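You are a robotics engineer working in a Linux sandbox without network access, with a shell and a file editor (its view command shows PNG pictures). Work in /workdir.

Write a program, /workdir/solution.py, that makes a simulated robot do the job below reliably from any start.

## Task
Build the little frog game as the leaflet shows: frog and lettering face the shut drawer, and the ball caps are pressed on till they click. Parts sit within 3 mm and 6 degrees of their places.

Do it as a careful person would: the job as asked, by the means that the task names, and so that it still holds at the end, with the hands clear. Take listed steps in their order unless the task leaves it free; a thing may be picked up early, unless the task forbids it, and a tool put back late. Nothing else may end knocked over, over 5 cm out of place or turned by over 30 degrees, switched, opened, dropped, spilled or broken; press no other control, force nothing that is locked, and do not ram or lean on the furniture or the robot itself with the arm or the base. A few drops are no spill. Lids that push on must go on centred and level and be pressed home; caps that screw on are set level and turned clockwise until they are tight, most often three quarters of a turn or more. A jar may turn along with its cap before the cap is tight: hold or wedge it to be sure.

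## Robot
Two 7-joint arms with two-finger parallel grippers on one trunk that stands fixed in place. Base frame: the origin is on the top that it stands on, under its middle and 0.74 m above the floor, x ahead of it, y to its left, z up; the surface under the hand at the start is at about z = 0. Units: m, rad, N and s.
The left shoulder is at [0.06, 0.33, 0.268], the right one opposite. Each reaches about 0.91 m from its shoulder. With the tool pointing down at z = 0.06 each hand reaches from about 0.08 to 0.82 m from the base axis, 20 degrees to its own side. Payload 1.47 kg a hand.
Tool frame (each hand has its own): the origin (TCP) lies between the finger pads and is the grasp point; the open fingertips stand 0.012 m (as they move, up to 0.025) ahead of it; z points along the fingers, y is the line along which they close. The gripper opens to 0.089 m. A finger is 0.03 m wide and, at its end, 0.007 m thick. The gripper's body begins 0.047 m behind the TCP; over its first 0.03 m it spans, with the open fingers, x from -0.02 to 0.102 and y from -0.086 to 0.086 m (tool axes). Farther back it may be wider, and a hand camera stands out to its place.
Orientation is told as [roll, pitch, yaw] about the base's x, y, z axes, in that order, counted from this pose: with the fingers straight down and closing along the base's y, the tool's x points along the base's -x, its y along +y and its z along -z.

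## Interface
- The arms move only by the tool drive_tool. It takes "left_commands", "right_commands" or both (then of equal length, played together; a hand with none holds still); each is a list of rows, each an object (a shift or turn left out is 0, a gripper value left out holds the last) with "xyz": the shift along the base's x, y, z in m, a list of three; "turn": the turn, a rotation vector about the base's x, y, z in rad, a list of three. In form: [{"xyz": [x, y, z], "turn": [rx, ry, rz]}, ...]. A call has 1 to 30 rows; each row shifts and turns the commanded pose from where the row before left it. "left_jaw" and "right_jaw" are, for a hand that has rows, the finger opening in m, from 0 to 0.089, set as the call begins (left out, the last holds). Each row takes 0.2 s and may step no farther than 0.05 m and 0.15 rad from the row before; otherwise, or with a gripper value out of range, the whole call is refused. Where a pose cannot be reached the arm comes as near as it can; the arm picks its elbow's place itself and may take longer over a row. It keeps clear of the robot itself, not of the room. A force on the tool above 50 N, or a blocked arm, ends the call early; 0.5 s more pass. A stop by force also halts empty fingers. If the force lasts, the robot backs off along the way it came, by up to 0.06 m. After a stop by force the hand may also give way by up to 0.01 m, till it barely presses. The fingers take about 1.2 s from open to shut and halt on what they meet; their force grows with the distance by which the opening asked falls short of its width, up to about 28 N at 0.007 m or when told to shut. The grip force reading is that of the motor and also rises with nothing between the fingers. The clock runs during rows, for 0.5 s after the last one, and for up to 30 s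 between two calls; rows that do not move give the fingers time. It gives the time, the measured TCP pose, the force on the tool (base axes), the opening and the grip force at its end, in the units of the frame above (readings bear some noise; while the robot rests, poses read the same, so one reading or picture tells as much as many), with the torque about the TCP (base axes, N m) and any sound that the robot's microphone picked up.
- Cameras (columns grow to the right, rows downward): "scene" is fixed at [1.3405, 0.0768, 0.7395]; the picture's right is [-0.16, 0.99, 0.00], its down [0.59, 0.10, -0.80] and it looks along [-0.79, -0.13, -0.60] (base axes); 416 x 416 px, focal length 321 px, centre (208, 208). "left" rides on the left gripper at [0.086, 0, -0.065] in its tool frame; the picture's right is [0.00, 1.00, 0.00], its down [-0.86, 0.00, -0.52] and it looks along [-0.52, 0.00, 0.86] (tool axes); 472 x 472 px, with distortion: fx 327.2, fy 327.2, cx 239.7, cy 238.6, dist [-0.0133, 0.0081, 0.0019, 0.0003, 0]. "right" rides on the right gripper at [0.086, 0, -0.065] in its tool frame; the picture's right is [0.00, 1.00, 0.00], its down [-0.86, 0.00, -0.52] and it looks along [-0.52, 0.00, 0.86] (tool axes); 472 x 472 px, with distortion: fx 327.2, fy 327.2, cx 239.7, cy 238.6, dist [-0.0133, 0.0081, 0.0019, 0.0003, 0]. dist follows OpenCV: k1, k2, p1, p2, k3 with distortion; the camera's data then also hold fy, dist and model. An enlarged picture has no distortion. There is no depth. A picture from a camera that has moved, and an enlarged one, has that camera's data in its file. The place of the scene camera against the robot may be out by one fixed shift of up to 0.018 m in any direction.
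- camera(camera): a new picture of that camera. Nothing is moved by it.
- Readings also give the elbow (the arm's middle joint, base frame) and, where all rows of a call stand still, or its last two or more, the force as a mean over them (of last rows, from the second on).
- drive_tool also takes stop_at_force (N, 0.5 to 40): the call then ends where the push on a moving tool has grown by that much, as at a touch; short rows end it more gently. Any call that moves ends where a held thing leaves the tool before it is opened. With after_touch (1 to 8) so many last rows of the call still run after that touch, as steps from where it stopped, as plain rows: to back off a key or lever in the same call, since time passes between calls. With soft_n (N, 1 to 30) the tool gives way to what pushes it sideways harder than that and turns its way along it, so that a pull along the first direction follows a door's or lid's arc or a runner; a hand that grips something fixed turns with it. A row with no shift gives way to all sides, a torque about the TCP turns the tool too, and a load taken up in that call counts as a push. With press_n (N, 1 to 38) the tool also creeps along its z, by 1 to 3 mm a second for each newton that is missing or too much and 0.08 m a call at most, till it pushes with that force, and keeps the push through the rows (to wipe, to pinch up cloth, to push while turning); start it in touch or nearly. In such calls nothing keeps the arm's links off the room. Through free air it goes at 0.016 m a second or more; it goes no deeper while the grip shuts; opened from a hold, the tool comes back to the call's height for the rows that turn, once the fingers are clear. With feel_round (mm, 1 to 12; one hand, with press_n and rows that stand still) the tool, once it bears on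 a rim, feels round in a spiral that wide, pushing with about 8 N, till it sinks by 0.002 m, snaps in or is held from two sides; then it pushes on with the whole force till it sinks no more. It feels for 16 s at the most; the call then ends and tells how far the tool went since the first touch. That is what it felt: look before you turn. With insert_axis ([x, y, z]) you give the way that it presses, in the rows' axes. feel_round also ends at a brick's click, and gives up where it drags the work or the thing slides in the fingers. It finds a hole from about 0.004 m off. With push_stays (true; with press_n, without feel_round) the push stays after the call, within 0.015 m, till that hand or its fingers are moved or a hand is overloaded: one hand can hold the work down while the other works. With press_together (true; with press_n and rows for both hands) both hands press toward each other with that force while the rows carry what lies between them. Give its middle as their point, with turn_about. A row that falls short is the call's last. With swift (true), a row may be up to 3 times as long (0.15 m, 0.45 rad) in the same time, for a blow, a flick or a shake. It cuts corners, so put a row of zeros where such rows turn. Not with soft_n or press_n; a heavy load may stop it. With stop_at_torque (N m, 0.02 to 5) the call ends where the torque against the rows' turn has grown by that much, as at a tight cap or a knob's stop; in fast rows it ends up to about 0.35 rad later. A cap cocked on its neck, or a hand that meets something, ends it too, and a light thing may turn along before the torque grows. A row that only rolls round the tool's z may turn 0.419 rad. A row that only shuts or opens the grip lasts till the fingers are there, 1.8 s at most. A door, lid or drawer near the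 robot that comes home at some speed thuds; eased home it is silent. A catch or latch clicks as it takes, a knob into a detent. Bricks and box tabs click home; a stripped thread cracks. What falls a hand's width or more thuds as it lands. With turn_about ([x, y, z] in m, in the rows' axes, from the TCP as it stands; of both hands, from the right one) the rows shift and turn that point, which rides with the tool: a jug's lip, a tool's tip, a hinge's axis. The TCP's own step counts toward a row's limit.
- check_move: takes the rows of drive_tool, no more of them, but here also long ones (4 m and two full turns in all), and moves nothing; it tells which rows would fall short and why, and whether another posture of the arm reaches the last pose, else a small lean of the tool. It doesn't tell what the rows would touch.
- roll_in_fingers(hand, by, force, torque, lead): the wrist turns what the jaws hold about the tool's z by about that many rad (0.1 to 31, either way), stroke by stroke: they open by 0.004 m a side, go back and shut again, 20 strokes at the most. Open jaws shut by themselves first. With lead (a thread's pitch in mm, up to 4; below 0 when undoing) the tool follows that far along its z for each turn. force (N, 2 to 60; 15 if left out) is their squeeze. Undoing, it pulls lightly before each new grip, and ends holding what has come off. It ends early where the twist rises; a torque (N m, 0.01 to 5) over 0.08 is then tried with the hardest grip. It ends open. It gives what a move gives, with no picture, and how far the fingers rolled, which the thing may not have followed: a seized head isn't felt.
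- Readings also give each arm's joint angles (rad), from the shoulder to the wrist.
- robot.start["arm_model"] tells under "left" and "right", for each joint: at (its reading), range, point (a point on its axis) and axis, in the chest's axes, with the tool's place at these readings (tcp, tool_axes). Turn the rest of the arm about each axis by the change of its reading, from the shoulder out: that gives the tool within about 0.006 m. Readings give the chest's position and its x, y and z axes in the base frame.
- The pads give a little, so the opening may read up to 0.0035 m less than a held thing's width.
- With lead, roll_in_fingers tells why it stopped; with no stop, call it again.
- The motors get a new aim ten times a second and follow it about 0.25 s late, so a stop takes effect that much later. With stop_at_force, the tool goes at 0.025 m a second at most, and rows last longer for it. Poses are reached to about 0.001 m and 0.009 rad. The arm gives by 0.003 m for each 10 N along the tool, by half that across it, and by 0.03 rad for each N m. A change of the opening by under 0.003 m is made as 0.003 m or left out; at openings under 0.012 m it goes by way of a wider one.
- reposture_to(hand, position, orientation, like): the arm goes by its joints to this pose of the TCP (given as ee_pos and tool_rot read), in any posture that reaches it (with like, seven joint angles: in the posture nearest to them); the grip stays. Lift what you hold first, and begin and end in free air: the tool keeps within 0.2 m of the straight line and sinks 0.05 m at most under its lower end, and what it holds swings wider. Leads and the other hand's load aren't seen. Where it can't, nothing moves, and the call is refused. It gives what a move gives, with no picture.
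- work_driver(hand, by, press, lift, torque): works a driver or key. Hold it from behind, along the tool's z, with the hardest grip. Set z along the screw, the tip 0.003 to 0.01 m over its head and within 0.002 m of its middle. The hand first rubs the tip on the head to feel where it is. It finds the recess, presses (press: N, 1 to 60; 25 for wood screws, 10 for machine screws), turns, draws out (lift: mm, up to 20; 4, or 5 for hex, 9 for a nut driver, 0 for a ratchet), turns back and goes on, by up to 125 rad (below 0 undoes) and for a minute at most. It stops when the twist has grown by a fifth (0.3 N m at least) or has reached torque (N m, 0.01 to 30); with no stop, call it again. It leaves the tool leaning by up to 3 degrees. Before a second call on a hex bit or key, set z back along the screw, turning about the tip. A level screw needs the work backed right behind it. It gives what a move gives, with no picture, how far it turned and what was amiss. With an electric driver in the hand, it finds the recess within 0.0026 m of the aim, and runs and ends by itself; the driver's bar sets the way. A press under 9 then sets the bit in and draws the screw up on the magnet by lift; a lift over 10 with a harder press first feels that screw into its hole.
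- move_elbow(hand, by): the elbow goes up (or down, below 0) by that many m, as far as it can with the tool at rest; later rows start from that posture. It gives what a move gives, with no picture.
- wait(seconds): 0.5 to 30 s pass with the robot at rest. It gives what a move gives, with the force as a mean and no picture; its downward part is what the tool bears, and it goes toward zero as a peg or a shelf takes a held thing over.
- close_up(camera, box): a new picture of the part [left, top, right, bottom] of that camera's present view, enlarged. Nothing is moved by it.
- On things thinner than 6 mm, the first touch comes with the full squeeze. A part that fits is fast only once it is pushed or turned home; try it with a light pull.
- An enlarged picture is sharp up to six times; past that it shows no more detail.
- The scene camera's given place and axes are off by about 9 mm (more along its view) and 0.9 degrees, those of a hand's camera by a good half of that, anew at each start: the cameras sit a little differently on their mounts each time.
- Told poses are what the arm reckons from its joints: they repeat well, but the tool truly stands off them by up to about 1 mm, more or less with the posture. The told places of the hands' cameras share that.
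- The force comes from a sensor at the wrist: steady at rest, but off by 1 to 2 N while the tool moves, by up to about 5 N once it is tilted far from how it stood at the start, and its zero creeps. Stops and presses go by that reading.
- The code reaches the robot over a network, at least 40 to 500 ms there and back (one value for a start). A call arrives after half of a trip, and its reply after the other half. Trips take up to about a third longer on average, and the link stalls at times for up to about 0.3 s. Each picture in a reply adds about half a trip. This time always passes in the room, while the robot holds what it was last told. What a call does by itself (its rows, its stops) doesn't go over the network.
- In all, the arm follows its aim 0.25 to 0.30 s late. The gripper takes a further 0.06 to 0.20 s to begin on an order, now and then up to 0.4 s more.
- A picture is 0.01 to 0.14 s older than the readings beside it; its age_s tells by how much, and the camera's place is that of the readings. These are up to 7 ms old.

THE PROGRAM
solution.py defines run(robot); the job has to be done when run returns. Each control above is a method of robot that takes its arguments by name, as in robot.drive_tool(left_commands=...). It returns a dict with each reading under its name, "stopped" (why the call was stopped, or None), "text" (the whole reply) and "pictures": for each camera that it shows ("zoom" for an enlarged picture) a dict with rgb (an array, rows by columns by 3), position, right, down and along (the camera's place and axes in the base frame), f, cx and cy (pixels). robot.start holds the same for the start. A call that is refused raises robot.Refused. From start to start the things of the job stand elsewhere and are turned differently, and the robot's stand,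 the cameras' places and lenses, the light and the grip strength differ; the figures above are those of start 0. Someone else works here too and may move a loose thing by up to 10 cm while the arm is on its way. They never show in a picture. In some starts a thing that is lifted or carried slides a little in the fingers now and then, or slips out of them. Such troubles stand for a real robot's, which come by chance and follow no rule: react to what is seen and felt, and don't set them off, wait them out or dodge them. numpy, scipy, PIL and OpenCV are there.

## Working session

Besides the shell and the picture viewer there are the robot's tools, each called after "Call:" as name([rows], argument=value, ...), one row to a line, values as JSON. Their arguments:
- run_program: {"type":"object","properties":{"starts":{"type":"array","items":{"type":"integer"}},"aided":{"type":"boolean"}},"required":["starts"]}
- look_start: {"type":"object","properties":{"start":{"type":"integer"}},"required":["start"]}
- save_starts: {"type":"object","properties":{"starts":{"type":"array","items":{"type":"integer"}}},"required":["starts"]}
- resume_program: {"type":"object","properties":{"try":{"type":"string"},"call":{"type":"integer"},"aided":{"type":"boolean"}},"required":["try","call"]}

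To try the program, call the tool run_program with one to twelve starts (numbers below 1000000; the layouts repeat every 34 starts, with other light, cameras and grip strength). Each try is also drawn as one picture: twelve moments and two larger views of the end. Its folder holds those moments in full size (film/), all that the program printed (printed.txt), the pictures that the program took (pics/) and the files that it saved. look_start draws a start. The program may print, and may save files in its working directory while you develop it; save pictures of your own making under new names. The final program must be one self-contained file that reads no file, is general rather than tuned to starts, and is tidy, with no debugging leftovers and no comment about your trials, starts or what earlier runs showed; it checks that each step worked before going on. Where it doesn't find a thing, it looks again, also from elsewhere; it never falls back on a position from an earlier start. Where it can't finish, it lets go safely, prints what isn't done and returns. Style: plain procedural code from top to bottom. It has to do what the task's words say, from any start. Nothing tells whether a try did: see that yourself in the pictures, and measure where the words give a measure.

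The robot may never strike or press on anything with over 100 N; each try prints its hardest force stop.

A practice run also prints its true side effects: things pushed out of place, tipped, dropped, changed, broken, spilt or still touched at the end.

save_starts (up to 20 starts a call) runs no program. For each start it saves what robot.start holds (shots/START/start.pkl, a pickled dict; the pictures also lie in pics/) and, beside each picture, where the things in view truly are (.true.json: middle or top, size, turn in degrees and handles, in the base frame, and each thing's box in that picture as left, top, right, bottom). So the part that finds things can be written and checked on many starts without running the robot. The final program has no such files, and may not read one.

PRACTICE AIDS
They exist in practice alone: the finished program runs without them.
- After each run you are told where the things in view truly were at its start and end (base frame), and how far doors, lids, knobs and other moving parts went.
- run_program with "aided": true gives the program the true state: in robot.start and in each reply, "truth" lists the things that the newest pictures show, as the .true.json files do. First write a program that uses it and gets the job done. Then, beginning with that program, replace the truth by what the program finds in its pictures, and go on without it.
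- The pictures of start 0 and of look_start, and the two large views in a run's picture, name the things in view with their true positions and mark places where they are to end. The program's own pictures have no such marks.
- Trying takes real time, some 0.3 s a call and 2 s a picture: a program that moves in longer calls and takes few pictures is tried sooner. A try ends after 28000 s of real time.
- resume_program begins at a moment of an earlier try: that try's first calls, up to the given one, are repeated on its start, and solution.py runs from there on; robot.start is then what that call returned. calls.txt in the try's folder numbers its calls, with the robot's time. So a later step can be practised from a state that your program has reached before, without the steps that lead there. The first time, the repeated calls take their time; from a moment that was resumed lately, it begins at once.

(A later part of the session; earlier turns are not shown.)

```bash
cd /workdir && ls -la src dev && wc -l src/*.py
```

```text
dev:
total 60
drwxr-xr-x 2 agent agent 4096 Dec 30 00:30 .
drwxr-xr-x 8 agent agent 4096 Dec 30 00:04 ..
-rw-r--r-- 1 agent agent  273 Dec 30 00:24 build.py
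-rw-r--r-- 1 agent agent 3303 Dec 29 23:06 deckfit.py
-rw-r--r-- 1 agent agent 3483 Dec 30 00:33 hook.py
-rw-r--r-- 1 agent agent 1472 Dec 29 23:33 lay.py
-rw-r--r-- 1 agent agent  844 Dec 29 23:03 mont.py
-rw-r--r-- 1 agent agent 5627 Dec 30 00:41 off.py
-rw-r--r-- 1 agent agent  624 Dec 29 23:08 og.py
-rw-r--r-- 1 agent agent 2649 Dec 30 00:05 shape.py
-rw-r--r-- 1 agent agent 3773 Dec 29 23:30 survey_lib.py
-rw-r--r-- 1 agent agent 1175 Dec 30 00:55 t.py
-rw-r--r-- 1 agent agent  669 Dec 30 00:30 views.py
-rw-r--r-- 1 agent agent 2593 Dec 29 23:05 vis.py

src:
total 76
drwxr-xr-x 2 agent agent  4096 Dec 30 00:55 .
drwxr-xr-x 8 agent agent  4096 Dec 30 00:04 ..
-rw-r--r-- 1 agent agent  3653 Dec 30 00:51 10_geometry.py
-rw-r--r-- 1 agent agent  7386 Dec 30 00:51 20_models.py
-rw-r--r-- 1 agent agent 11240 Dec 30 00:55 30_vision.py
-rw-r--r-- 1 agent agent  6440 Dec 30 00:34 40_search.py
-rw-r--r-- 1 agent agent 11617 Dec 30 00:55 50_motion.py
-rw-r--r-- 1 agent agent  6957 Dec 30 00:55 60_survey.py
-rw-r--r-- 1 agent agent  6597 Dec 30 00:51 70_grasps.py
-rw-r--r-- 1 agent agent  5798 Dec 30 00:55 80_handling.py
  116 src/10_geometry.py
  142 src/20_models.py
  213 src/30_vision.py
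  111 src/40_search.py
  242 src/50_motion.py
  149 src/60_survey.py
  116 src/70_grasps.py
  133 src/80_handling.py
 1222 total
```

```bash
cd /workdir && cat src/00_*.py src/10_*.py src/20_*.py 2>/dev/null
```

```text
"""Builds the little frog game in the order of its leaflet.

Every part is known by a model made of convex pieces. It is found by matching
that model to the colours and edges in the pictures, taken with a grasp that
fits both where it lies and where it goes, measured again in the hand, put in
by feel and then checked in its place. The right arm does the work.

Lengths are in mm, angles in rad, and poses are 4 x 4 matrices.
"""
import bisect
import functools
import itertools

import cv2
import numpy as np
from numpy.linalg import inv, norm
from scipy import ndimage, optimize, spatial
from scipy.spatial.transform import Rotation

PI = np.pi
DEG = PI / 180
X_AXIS, Y_AXIS, Z_AXIS = np.eye(3)


# ---------------------------------------------------------------- geometry

def shift(x=0.0, y=0.0, z=0.0):
    pose = np.eye(4)
    pose[:3, 3] = x, y, z
    return pose


def spin(vector):
    pose = np.eye(4)
    pose[:3, :3] = cv2.Rodrigues(np.asarray(vector, float))[0]
    return pose


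def frame(axes, place):
    pose = shift(*place)
    pose[:3, :3] = Rotation.from_matrix(axes).as_matrix()
    return pose


def twist(six):
    return shift(*six[:3]) @ spin(six[3:])


def flat(x, y, yaw, z=0.0):
    return shift(x, y, z) @ spin(yaw * Z_AXIS)


def carry(pose, points):
    return np.asarray(points, float) @ pose[:3, :3].T + pose[:3, 3]


def turn_between(first, second):
    """The rotation vector, in base axes, that turns one pose into the other."""
    return Rotation.from_matrix(second[:3, :3] @ first[:3, :3].T).as_rotvec()


def yaw_of(pose):
    return np.arctan2(pose[1, 0], pose[0, 0])


def unit(vectors):
    return vectors / (norm(vectors, axis=-1, keepdims=True) + 1e-12)


def ramp(values, low, high):
    return np.clip((values - low) / (high - low), 0, 1)


def level_grid(middle, reach, step):
    steps = np.arange(-int(reach / step), int(reach / step) + 1) * step
    return np.stack(np.meshgrid(steps, steps, [0], indexing='ij'), -1)[:, :, 0] + np.asarray(middle, float)


def solid(colour, points):
    points = np.asarray(points, float)
    hull = spatial.ConvexHull(points)
    middle = points.mean(0)
    return dict(colour=colour, corners=points, faces=hull.simplices, middle=middle,
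                planes=np.unique(hull.equations.round(6), axis=0),
                radius=norm(points - middle, axis=1).max())


def box(colour, xs, ys, zs, pose=np.eye(4)):
    return solid(colour, carry(pose, list(itertools.product(xs, ys, zs))))


def slab(colour, outline, half):
    """An outline in x and z, as thick along y as twice half."""
    return solid(colour, [(x, y, z) for x, z in outline for y in (-half, half)])


def lathe(colour, profile, pose=np.eye(4), sides=24):
    angles = np.arange(sides) * 2 * PI / sides
    return solid(colour, carry(pose, [(r * np.cos(a), r * np.sin(a), z) for r, z in profile for a in angles]))


def egg(colour, middle, radii, tilt=0.0):
    profile = [(np.sin(a), np.cos(a)) for a in np.linspace(0.15, PI - 0.15, 9)]
    return lathe(colour, profile, shift(*middle) @ spin(tilt * X_AXIS) @ np.diag([*radii, 1]), 18)


def skin(pieces, spacing=4.0):
    """Points all over the surface of the pieces."""
    points = [piece['corners'] for piece in pieces]
    for piece in pieces:
        for a, b, c in piece['corners'][piece['faces']]:
            count = int(max(norm(b - a), norm(c - a), norm(c - b)) / spacing) + 1
            i, j = np.triu_indices(count + 1)
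            points.append(a + np.outer(i, b - a) / count + np.outer(j - i, c - a) / count)
    points = np.vstack(points)
    return points[np.unique(np.round(points / spacing * 1.3), axis=0, return_index=True)[1]]


# ---------------------------------------------------------------- the parts

FLOOR, DECK = 9.0, 58.0
SHORT_TOP, TALL_TOP, PIN_TOP = 93.0, 168.0, 177.0
LEAN = 1 / np.tan(60 * DEG)  # how far the leaflet's face leans back for each mm of height
SIDES = (-1, 1)
ALONG_X, ALONG_Y = spin(PI / 2 * Y_AXIS), spin(PI / 2 * X_AXIS)


def case_pieces():
    """Origin on the table under the middle; the opening faces -y."""
    pieces = [box('green', (-120, 120), (-110, 110), (3, FLOOR)),
              box('green', (-120, 120), (100, 110), (FLOOR, DECK - 12))]
    pieces += [box('green', (s * 100, s * 120), (-110, 110), (FLOOR, DECK - 12)) for s in SIDES]
    pieces += [box('cream', (-120, 120), (-110, 110), (DECK - 12, DECK))]
    pieces += [lathe('hole', [(16, DECK), (16, DECK + 0.02)], shift(x, y)) for x in (-68, 0, 68) for y in (-64, 2, 64)]
    sockets = [(x + s * 23.5, 2, 4.2, 4.6) for x in (-68, 68) for s in SIDES] + [(s * 26, -64, 4.6, 6.6) for s in SIDES]
    pieces += [box('hole', (x - w, x + w), (y - d, y + d), (DECK, DECK + 0.02)) for x, y, w, d in sockets]
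    for s in SIDES:
        pieces += [box('green', (s * 98, s * 120), (-110, -88), (DECK, SHORT_TOP)),
                   box('green', (s * 98, s * 120), (88, 110), (DECK, TALL_TOP)),
                   lathe('steel', [(3.7, TALL_TOP), (3.7, PIN_TOP - 2), (2.6, PIN_TOP)], shift(s * 110, 100)),
                   lathe('steel', [(3, DECK), (3, DECK + 7), (1.8, DECK + 9)], shift(0, 2 + s * 22))]
    return pieces


def drawer_pieces():
    """Origin at the bottom, in the middle of the front plate's back; the knob faces -y."""
    flank = [(98, 0), (98, 185), (93, 195)]
    pieces = [solid('wood', [(s * x, y, z) for s in SIDES for x, y in flank for z in (0, 4)]),
              box('wood', (-93, 93), (190, 195), (4, 32))]
    for s in SIDES:
        pieces += [solid('wood', [(s * x, y, z) for x, y in flank + [(93, 0)] for z in (4, 32)]),
                   box('wood', (s * 31.5, s * 36.5), (0, 190), (4, 32))]
    knob = shift(0, -8, 19) @ ALONG_Y
    return pieces + [box('yellow', (-108, 108), (-7.8, 0), (0.5, 37)), lathe('red', [(5.5, 0), (5.5, 9)], knob),
                     lathe('red', [(5.5, 9), (11, 13), (11, 20.5), (6.5, 23.5)], knob)]


def frog_pieces():
    """Origin under the middle of its plate; it faces -y."""
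    pieces = [box('frog', (-23, 23), (-29, 29), (0, 10)), egg('frog', (0, 5, 29.5), (18, 24.5, 17), -0.58)]
    for s in SIDES:
        pieces += [egg('frog', (s * 16.3, 10.7, 21), (6.3, 16.4, 9.7), -0.1), egg('frog', (s * 12, -17, 21), (3.7, 3.7, 12))]
    pieces += [egg('frog', (0, -18.4, 38), (16.4, 16.7, 5.4), 0.16), egg('red', (0, -9.4, 45), (13.9, 11.5, 7.4)),
               egg('frog', (0, -14.1, 56), (17.8, 18.8, 6), -0.49)]
    return pieces + [egg('yellow', (s * 10, -10, 61), (5, 5, 5)) for s in SIDES]


def peg(colour, x, half_x, half_y):
    return solid(colour, [(x + i * (half_x - cut), j * (half_y - cut), z)
                          for i in SIDES for j in SIDES for cut, z in ((0, 0), (0, -8), (2, -10))])


def bridge_pieces():
    """Origin between its shoulders."""
    ring = [[(r * np.cos(a), 17 + r * np.sin(a)) for r in (19, 29)] for a in np.linspace(0, PI, 9)]
    return ([peg('blue', s * 23.5, 3.6, 4) for s in SIDES]
            + [box('blue', (s * 19, s * 29), (-6, 6), (0, 17)) for s in SIDES]
            + [slab('blue', first + second, 6) for first, second in zip(ring, ring[1:])])


def post_pieces():
    """Origin at its shoulder; the notch runs along x."""
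    prongs = [solid('black', [(x, s * y, z) for x in (-6, 6) for y, z in ((3, 27), (9, 27), (9, 40), (6, 40), (3, 33))])
              for s in SIDES]
    return [peg('black', 0, 4, 6), box('black', (-6, 6), (-9, 9), (0, 27))] + prongs


def wheel_pieces():
    """Origin in its middle; the axle runs along x."""
    return ([lathe('steel', [(1.5, -31), (2.4, -29), (2.4, 29), (1.5, 31)], ALONG_X), lathe('red', [(4.9, -19), (4.9, 19)], ALONG_X)]
            + [box('red', (-16, 16), (-19, 19), (-1.3, 1.3), spin(s * PI / 4 * X_AXIS)) for s in SIDES])


def cap_pieces():
    """Origin under the middle of its foot."""
    return [lathe('red', [(12.5, 0), (12.5, 11), (7, 13)]),
            lathe('red', [(7, 13), (11, 18), (12.5, 24), (10.5, 31), (5.2, 35)])]


def back_pieces():
    """Origin in the middle of the bottom edge; the lettering faces -y."""
    arc = [(x, 132 - 147.3 + np.sqrt(147.3 ** 2 - x * x)) for x in np.linspace(-103, 103, 17)]
    return [slab('yellow', [(-103, 0), (103, 0)] + arc, 3), box('red', (-55, 55), (-3.2, -3), (72, 112))]


def side_pieces():
    """Origin in the middle of the bottom edge; the tall end is at +x."""
    return [slab('yellow', [(-93, 0), (93, 0), (93, 98), (60, 94), (-93, 26)], 3)]


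@functools.lru_cache(maxsize=64)
def hand_boxes(width):
    """Low and high corners of boxes that cover the gripper, in the tool's frame; the pads come first."""
    half, tip = width / 2, finger_tip(width)
    fingers = [(16, 7, 38.5, 0), (9, 14, 40, 8.5), (14, 17, 50, 39), (8, 28, 60, 45), (8, 48, 90, 58)]
    boxes = [((-x, x), (s * half, s * (half + y)), (tip - far, tip - near)) for x, y, far, near in fingers for s in SIDES]
    boxes += [((-24, 24), (-52, 52), (-100, -46)), ((-37, 37), (-52, 52), (-160, -100)), ((-46, 46), (-46, 46), (-230, -160)),
              ((-58, -24), (-16, 16), (-122, -78)), ((24, 112), (-16, 16), (-104, -78)), ((72, 112), (-16, 16), (-78, -62))]
    return np.sort(np.array(boxes, float), axis=2).transpose(2, 0, 1)


def finger_tip(width):
    """How far the finger tips stand ahead of the tool's origin at this opening."""
    return np.sqrt(55 ** 2 - (width / 2 - 9) ** 2) - 30


def hand_body(pose, width):
    low, high = hand_boxes(width)
    return dict(pose=pose, pieces=[box('hand', *zip(a, b)) for a, b in zip(low[:10], high[:10])]
                + [box('hand', (-24, 24), (-52, 52), (-160, -46))])


PIECES = {'case': case_pieces(), 'drawer': drawer_pieces(), 'frog': frog_pieces(), 'bridge': bridge_pieces(),
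          'post': post_pieces(), 'wheel': wheel_pieces(), 'cap': cap_pieces(), 'back': back_pieces(), 'side': side_pieces()}
PIECES['peg rack'] = [box('wood', (-127.5, 127.5), (-41, 41), (0, 15))]
PIECES['board rack'] = [box('wood', (-120, 120), (-70, 70), (0, 22))]
PIECES['leaflet'] = [solid('paper', [(x, y, z) for x in (-230, 230) for y, z in ((0, 0), (268 * LEAN, 268), (197, 0))])]
PIECES['robot'] = [box('steel', (-120, 85), (-33, 33), (0, 112)), lathe('steel', [(20, 0), (20, 500)])]
PIECES['robot'] += [lathe('steel', [(68, 0), (68, 330)], shift(60, s * 330)) for s in SIDES]

SLOTS = {'peg rack': [('post', flat(x, 0, 0, 15)) for x in (-97.5, -47.5)] + [('bridge', flat(x, 0, PI / 2, 15)) for x in (22.5, 97.5)],
         'board rack': [('back', shift(0, 50, 4))] + [('side', shift(0, y, 4)) for y in (0, -50)]}
PARTS = ['drawer', 'frog', 'bridge 1', 'bridge 2', 'post 1', 'post 2', 'wheel', 'back', 'side 1', 'side 2', 'cap 1', 'cap 2']


def body_of(kind, pose):
    return dict(kind=kind, pose=pose, pieces=PIECES[kind])


def corners_of(body):
    return carry(body['pose'], np.vstack([piece['corners'] for piece in body['pieces']]))


def extent(body):
    """The middle of a body and the radius of a ball round it."""
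    corners = corners_of(body)
    middle = (corners.min(0) + corners.max(0)) / 2
    return middle, norm(corners - middle, axis=1).max()
```

```bash
cd /workdir && cat src/30_*.py src/40_*.py
```

```text
# ---------------------------------------------------------------- seeing

MOUNT = {'right': np.eye(4), 'scene': np.eye(4)}  # where each camera truly is, seen from its told place
GREY = {}  # how a plain grey looks in each camera


def told_eye(picture):
    axes = np.array([picture['right'], picture['down'], picture['along']]).T
    return frame(axes, 1000 * np.asarray(picture['position']))


def table_grey(picture):
    """The commonest colour of the table's top ahead of the robot, as logarithms."""
    seen = carry(inv(told_eye(picture)), level_grid((450, -200, 0), 300, 8).reshape(-1, 3))
    pixels = ([picture['cx'], picture['cy']] + picture['f'] * seen[:, :2] / seen[:, 2:]).astype(int)
    pixels = pixels[(seen[:, 2] > 0) & (pixels.min(1) >= 0) & (pixels.max(1) < len(picture['rgb']))]
    logs = np.log(picture['rgb'][pixels[:, 1], pixels[:, 0]] + 4.0)
    tint = logs - logs.mean(1, keepdims=True)
    near = np.ones(len(logs), bool)
    for _ in range(5):
        distance = norm(tint - np.median(tint[near], 0), axis=1)
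        near = distance < max(0.1, np.quantile(distance, 0.2))
    return np.median(tint[near], 0) + np.median(logs[near])


def colour_masks(logs):
    """For each colour of the models, how much each pixel looks like it, from 0 to 1."""
    warm, lemon, light = logs[..., 0] - logs[..., 1], logs[..., 1] - logs[..., 2], logs.max(2)
    masks = dict(red=ramp(warm - 0.6 * np.maximum(lemon, 0), 0.27, 0.5),
                 yellow=ramp(lemon - abs(warm - 0.2), 0.42, 0.66),
                 frog=ramp(np.minimum(-1.4 * warm, lemon), 0.26, 0.44),
                 blue=ramp(-lemon, 0.25, 0.45))
    plain = 1 - np.max(list(masks.values()), 0)
    masks['wood'] = plain * ramp(np.minimum(warm, lemon), 0.07, 0.19)
    masks['green'] = plain * ramp(np.minimum(-warm, lemon + 0.15), 0.08, 0.2)
    plain = plain - masks['wood'] - masks['green']
    masks['hole'] = ramp(-light, -0.55, 0.55)
    masks['cream'] = plain * ramp(light, -0.3, 0.5)
    masks['black'] = (1 - masks['green']) * np.minimum(1, plain + masks['wood'] * 0.5) * ramp(-light, 0.15, 0.75)
    return {colour: mask.astype(np.float32) for colour, mask in masks.items()}


def view_of(picture, camera, hand):
    rgb = cv2.GaussianBlur(picture['rgb'].astype(np.float32), (0, 0), 0.8)
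    return dict(camera=camera, told=told_eye(picture), f=picture['f'], hand=hand, rgb=rgb, size=len(rgb),
                centre=np.array([picture['cx'], picture['cy']]) - 0.5,
                masks=colour_masks(np.log(rgb + 4) - GREY[camera]))


def eye_of(view):
    return view['told'] @ MOUNT[view['camera']]


def project(view, points, eye=None):
    seen = carry(inv(eye_of(view) if eye is None else eye), points)
    return view['centre'] + view['f'] * seen[..., :2] / np.maximum(seen[..., 2:], 1)


def rays(view, pixels):
    eye = eye_of(view)
    return eye[:3, 3], unit(np.c_[(pixels - view['centre']) / view['f'], np.ones(len(pixels))] @ eye[:3, :3].T)


def on_level(origin, directions, height):
    return origin + directions * ((height - origin[2]) / np.minimum(directions[:, 2], -1e-3))[:, None]


def first_hits(origin, directions, bodies):
    """For each ray, how far it goes and the number of the piece that it meets (-1 for none)."""
    reach, which = np.full(len(directions), np.inf), np.full(len(directions), -1)
    number = 0
    for body in bodies:
        start, ways = carry(inv(body['pose']), origin), directions @ body['pose'][:3, :3]
        for piece in body['pieces']:
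            offset = piece['middle'] - start
            near = np.flatnonzero(offset @ offset - np.maximum(ways @ offset, 0) ** 2 < piece['radius'] ** 2)
            if len(near):
                slopes = ways[near] @ piece['planes'][:, :3].T + 1e-12
                steps = -(piece['planes'][:, :3] @ start + piece['planes'][:, 3]) / slopes
                enter = np.where(slopes < 0, steps, -np.inf).max(1)
                hit = (enter > 0) & (enter < np.where(slopes > 0, steps, np.inf).min(1)) & (enter < reach[near])
                reach[near[hit]], which[near[hit]] = enter[hit], number
            number += 1
    return reach, which


def colours_of(bodies):
    return np.array([piece['colour'] for body in bodies for piece in body['pieces']] + [''])


def rim_of(view, body, piece, spacing):
    """Points on the outline of one piece as the camera sees it, with their outward normals in the picture."""
    pixels = project(view, carry(body['pose'], piece['corners']))
    ring = cv2.convexHull(pixels.astype(np.float32), returnPoints=False)[:, 0]
    ring = np.r_[ring, ring[0]]
    sides = np.diff(pixels[ring], axis=0)
    lengths = norm(sides, axis=1)
    marks = np.r_[0, np.cumsum(np.maximum(lengths / spacing, np.clip(lengths / 3 - 1, 1e-9, 3)).clip(0, 100))]
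    places = np.linspace(0, marks[-1], max(8, int(marks[-1])), endpoint=False) + marks[-1] / 997
    side = np.minimum(np.searchsorted(marks, places) - 1, len(sides) - 1)
    share = ((places - marks[side]) / np.diff(marks)[side])[:, None]
    points = piece['corners'][ring[side]] * (1 - share) + piece['corners'][ring[side + 1]] * share
    return points, unit(sides[side, ::-1] * [1, -1])


def outline(view, body, others):
    """The points of a body that the view should show as a change of colour."""
    span = np.ptp(project(view, corners_of(body)), axis=0).max()
    spacing = np.clip(span / 45, 1.5, 9)
    eye = eye_of(view)
    parts = [(number, *rim_of(view, body, piece, spacing)) for number, piece in enumerate(body['pieces'])
             if piece['colour'] in view['masks'] and carry(inv(eye) @ body['pose'], piece['corners'])[:, 2].min() > 5]
    if not parts:
        return np.zeros((0, 3)), np.zeros((0, 2)), np.zeros(0, str)
    numbers = np.concatenate([np.full(len(points), number) for number, points, _ in parts])
    points, normals = (np.vstack([part[k] for part in parts]) for k in (1, 2))
    places = carry(body['pose'], points)
    pixels = project(view, places)
    bodies = [body, view['hand']] + others
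    colours = colours_of(bodies)
    inner = first_hits(*rays(view, pixels - 1.5 * normals), bodies)[1]
    reach, outer = first_hits(*rays(view, pixels + 2.5 * normals), bodies)
    own, beside = colours[numbers], colours[outer]
    good = (inner == numbers) & (beside != own) & (pixels.min(1) > 4) & (pixels.max(1) < view['size'] - 5)
    good &= (reach > norm(places - eye[:3, 3], axis=1) - 12) | ((outer < len(body['pieces'])) & (outer >= 0))
    good &= ~((own == 'black') & np.isin(beside, ('hand', 'hole', 'green')))
    wall = ((project(view, places - 12 * Z_AXIS) - pixels) * normals).sum(1)
    good &= (own != 'hole') | (wall > 0) | (wall < -14)
    return points[good], normals[good], own[good]


def sample(image, pixels):
    pixels = pixels.astype(np.float32)
    return cv2.remap(image, pixels[..., 0], pixels[..., 1], cv2.INTER_LINEAR, borderMode=cv2.BORDER_REPLICATE)


def match_edges(view, body, others, reach):
    """Looks across the outline, up to reach mm to each side, for the edges that belong to it."""
    points, normals, colours = outline(view, body, others)
    if len(points) == 0:
        return None
    places = carry(body['pose'], points)
    pixels = project(view, places)
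    grain = carry(inv(eye_of(view)), places)[:, 2] / view['f']
    half = int(np.clip(reach / np.median(grain), 2, 150)) + 3
    steps = np.arange(-half, half + 1.0)
    line = pixels[:, None] + steps[:, None] * normals[:, None]
    rgb, mask = sample(view['rgb'], line), np.zeros(line.shape[:2])
    for colour in set(colours):
        mask[colours == colour] = sample(view['masks'][colour], line[colours == colour])
    slope = norm(rgb[:, 2:] - rgb[:, :-2], axis=2)[:, 1:-1]
    fall = np.maximum(mask[:, :-4] - mask[:, 4:], 0)
    merit = np.sqrt(slope) * fall * (1 - 0.5 * abs(steps[2:-2]) / half)
    rows, best = np.arange(len(points)), merit[:, 1:-1].argmax(1) + 1
    found = fall[rows, best] > 0.15
    best = np.clip(best + np.array([slope[rows, best + k] for k in (-1, 0, 1)]).argmax(0) - 1, 1, slope.shape[1] - 2)
    before, peak, after = (slope[rows, best + k] for k in (-1, 0, 1))
    offset = steps[2:-2][best] + np.clip(0.5 * (before - after) / np.minimum(before - 2 * peak + after, -1e-6), -1, 1)
    return dict(view=view, points=points[found], normals=normals[found], grain=grain[found], total=len(points),
                pixels=(pixels + offset[:, None] * normals)[found])


def misses(match, pose, eye=None):
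    """How far, in mm, each found edge lies outside the outline of a body at this pose."""
    pixels = project(match['view'], carry(pose, match['points']), eye)
    return ((match['pixels'] - pixels) * match['normals']).sum(1) * match['grain']


def robust_step(errors, slopes, scales, priors, values):
    """Least squares that plays down outliers, with every unknown drawn toward zero by its prior."""
    for widen in (4, 2, 1, 1, 1):
        weights = 1 / (1 + ((errors + slopes @ values) / (scales * widen)) ** 2) ** 2 / scales ** 2
        values = np.linalg.solve(slopes.T @ (slopes * weights[:, None]) + np.diag(1 / np.square(priors)),
                                 -slopes.T @ (errors * weights))
    return values


def fit(body, views, others, reach, leeway, axes=None, slack=0.0):
    """Moves a body onto its edges in the views.

    leeway tells how freely it may shift along and turn about each of the axes (those of the base if none
    are given), and slack how far each view as a whole may be off. The result carries the share of the
    outline that was found in place, as its score.
    """
    body = dict(body, score=0.0, matches=[])
    pivot = frame(np.eye(3) if axes is None else axes[:3, :3], extent(body)[0])
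    start, six = inv(pivot) @ body['pose'], np.zeros(6)
    nudges = np.array([0.1] * 3 + [0.001] * 3)
    for band in np.geomspace(reach, 0.8, 3 + int(np.log2(reach))):
        matches = [match_edges(view, body, others, band) for view in views]
        matches = [match for match in matches if match and len(match['points']) > 5]
        if not matches:
            return dict(body, matches=[])
        errors, slopes, scales = [], [], []
        for k, match in enumerate(matches):
            error = misses(match, body['pose'])
            slope = np.zeros((len(error), 6 + 3 * len(matches)))
            for i, nudge in enumerate(np.diag(nudges)):
                slope[:, i] = (misses(match, pivot @ twist(six + nudge) @ start) - error) / nudges[i]
            slope[:, 6 + 3 * k:9 + 3 * k] = np.c_[match['normals'], match['grain']]
            errors.append(error - slope[:, :6] @ six)
            slopes.append(slope)
            scales.append(np.maximum(match['grain'] * 1.2, band / 3))
        priors = np.r_[leeway, [slack + 1e-3, slack + 1e-3, 0.5] * len(matches)]
        errors, slopes, scales = np.concatenate(errors), np.vstack(slopes), np.concatenate(scales)
        now = np.r_[six, np.zeros(3 * len(matches))]
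        values = robust_step(errors, slopes, scales, priors, now)
        six = values[:6]
        body['pose'] = pivot @ twist(six) @ start
    close = abs(errors + slopes @ values) < np.maximum(2 * scales, 0.6)
    return dict(body, matches=matches, score=close.sum() / (sum(match['total'] for match in matches) + 5))


# ---------------------------------------------------------------- searching

WORKPLACE = (450.0, -150.0)
MARKS = {'case': 'green', 'drawer': 'wood', 'board rack': 'yellow', 'peg rack': 'blue', 'frog': 'frog', 'wheel': 'red', 'cap': 'red',
         'bridge': 'blue', 'post': 'black', 'back': 'yellow', 'side': 'yellow'}
UPS = {'cap': [X_AXIS, Z_AXIS]}


def resting(kind, up):
    """The pose of a thing that rests on the table with that direction up and its middle over the origin."""
    turn = frame(Rotation.align_vectors([Z_AXIS], [up])[0].as_matrix(), (0, 0, 0))
    corners = corners_of(body_of(kind, turn))
    return shift(*-(corners.min(0) + corners.max(0))[:2] / 2, 0 if kind == 'case' else -corners[:, 2].min()) @ turn


def filled(kind, pose):
    """A body, with the parts in its slots if it is a rack."""
    extra = [solid(piece['colour'], carry(slot, piece['corners'])) for part, slot in SLOTS.get(kind, []) for piece in PIECES[part]]
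    return dict(kind=kind, pose=pose, pieces=PIECES[kind] + extra)


def rectified(view, grid, colours, others):
    """Where a view has a free sight of the points of a level grid, and its masks of the colours there."""
    eye = eye_of(view)
    pixels, ways = project(view, grid), (grid - eye[:3, 3]).reshape(-1, 3)
    bodies = others + [view['hand']]
    reach, which = first_hits(eye[:3, 3], unit(ways), bodies)
    free = (reach > norm(ways, axis=1)) & ~np.isin(colours_of(bodies)[which], colours) & (ways @ eye[:3, 2] > 0)
    free = ndimage.binary_erosion(free.reshape(grid.shape[:2]), border_value=1) & (pixels.min(2) > 0) & (pixels.max(2) < view['size'] - 1)
    blur = max(0.3, 0.4 * norm(grid[0, 1] - grid[0, 0]) * view['f'] / norm(ways, axis=1).mean())
    masks = {colour: cv2.GaussianBlur(ramp(view['masks'][colour], 0.5, 0.85), (0, 0), blur) for colour in colours}
    return free.astype(np.float32), {colour: free * sample(mask, pixels) for colour, mask in masks.items()}


def spots(kind, views, others, count):
    """The places on the table where the views best agree on the colour of this kind of thing."""
    middle, radius = extent(filled(kind, resting(kind, UPS.get(kind, [Z_AXIS])[0])))
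    step = 5.0 if radius < 60 else 10.0
    grid = level_grid((*WORKPLACE, min(middle[2], 35)), 600, step)
    seen, votes = np.full(grid.shape[:2], 0.4), np.zeros(grid.shape[:2])
    for view in views:
        free, masks = rectified(view, grid, [MARKS[kind]], others)
        weight = ramp(-unit(grid - eye_of(view)[:3, 3])[..., 2], 0.3, 0.7)
        seen, votes = seen + free * weight, votes + masks[MARKS[kind]] * weight
    share = ndimage.gaussian_filter((votes / seen) ** 2, 0.4 * radius / step)
    peaks = np.argwhere((share == ndimage.maximum_filter(share, int(radius / step) | 1)) & (share > 0.004))
    return [grid[i, j] for i, j in sorted(peaks, key=lambda peak: -share[tuple(peak)])[:count]]


def guesses(kind, views, others, near, reach, rests):
    """Slides the thing's picture, in each rest pose and turn, over the views; gives (overlap, pose), the best first."""
    model = filled(kind, rests[0])
    middle, radius = extent(model)
    middle, step = np.r_[near[:2], min(middle[2], DECK)], radius / 13
    colours = sorted(set(colours_of([model])) & set(views[0]['masks']))
    numbers = np.array([colours.index(colour) if colour in colours else -1 for colour in colours_of([model])])
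    sights = []
    for view in views:
        origin = eye_of(view)[:3, 3]
        window = level_grid(middle, 1.15 * radius / max(0.5, unit(origin - middle)[2]), step)
        free, masks = rectified(view, level_grid(middle, (len(window) // 2 + int(reach / step) + 0.5) * step, step), colours, others)
        if free.mean() > 0.15:
            sights.append((origin, unit(window.reshape(-1, 3) - origin), len(window), free, masks, np.max(list(masks.values()), 0)))
    found = []
    for rest, yaw in itertools.product(rests if sights else [], np.arange(0, 360, 12) * DEG):
        pose = flat(*middle[:2], yaw) @ rest
        common, total = 0, 0
        for origin, ways, size, free, masks, coloured in sights:
            which = first_hits(origin, ways, [dict(model, pose=pose)])[1].reshape(size, size)
            slide = lambda image, shape: cv2.matchTemplate(image.astype(np.float32), shape.astype(np.float32), cv2.TM_CCORR)
            common = common + sum(slide(masks[colour], numbers[which] == k) for k, colour in enumerate(colours))
            total = total + slide(0.1 + 0.9 * free, numbers[which] >= 0) + slide(coloured, ndimage.binary_dilation(which >= 0, iterations=3))
        overlap = 2 * common / (total + 1)
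        cell = np.array(np.unravel_index(overlap.argmax(), overlap.shape))
        found.append((overlap.max(), shift(*(cell - len(overlap) // 2) * step) @ pose))
    return sorted(found, key=lambda guess: -guess[0])


def clearest(views, others, middle, radius, count):
    """The views that show a place best."""
    def worth(view):
        sight = eye_of(view)[:3, 3] - middle
        free = rectified(view, level_grid(middle, radius, radius / 4), [], others)[0]
        return free.mean() ** 2 * view['f'] * sight[2] / (sight @ sight)
    worths = np.array([worth(view) for view in views])
    return [views[k] for k in np.argsort(-worths)[:count] if worths[k] >= 0.3 * worths.max()]


def on_table(reach):
    """The leeway of a thing that rests on the table."""
    return reach, reach, 0.2, 0.001, 0.001, 0.2


def locate(kind, views, others, near, reach, rests=None, slack=0.3):
    """The best fit of this kind of thing within reach of a place; its merit joins outline and colours."""
    rests = rests or [resting(kind, up) for up in UPS.get(kind, [Z_AXIS])]
    model = filled(kind, rests[0])
    middle, radius = extent(model)
    band, views = max(4, radius / 7), clearest(views, others, np.r_[near[:2], middle[2]], radius, 3)
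    best, tried = dict(model, merit=0.0, score=0.0), []
    for overlap, pose in guesses(kind, views, others, near, reach, rests):
        if len(tried) == 4 or overlap < 0.2 or overlap + 1 < 2 * best['merit']:
            break
        if all(norm(turn_between(pose, other)) > 0.7 for other in tried):
            tried.append(pose)
            body = fit(dict(model, pose=pose), views, others, band, on_table(band), slack=slack)
            body.update(overlap=overlap, merit=(overlap + body['score']) / 2)
            best = max(best, body, key=lambda each: each['merit'])
    return best
```

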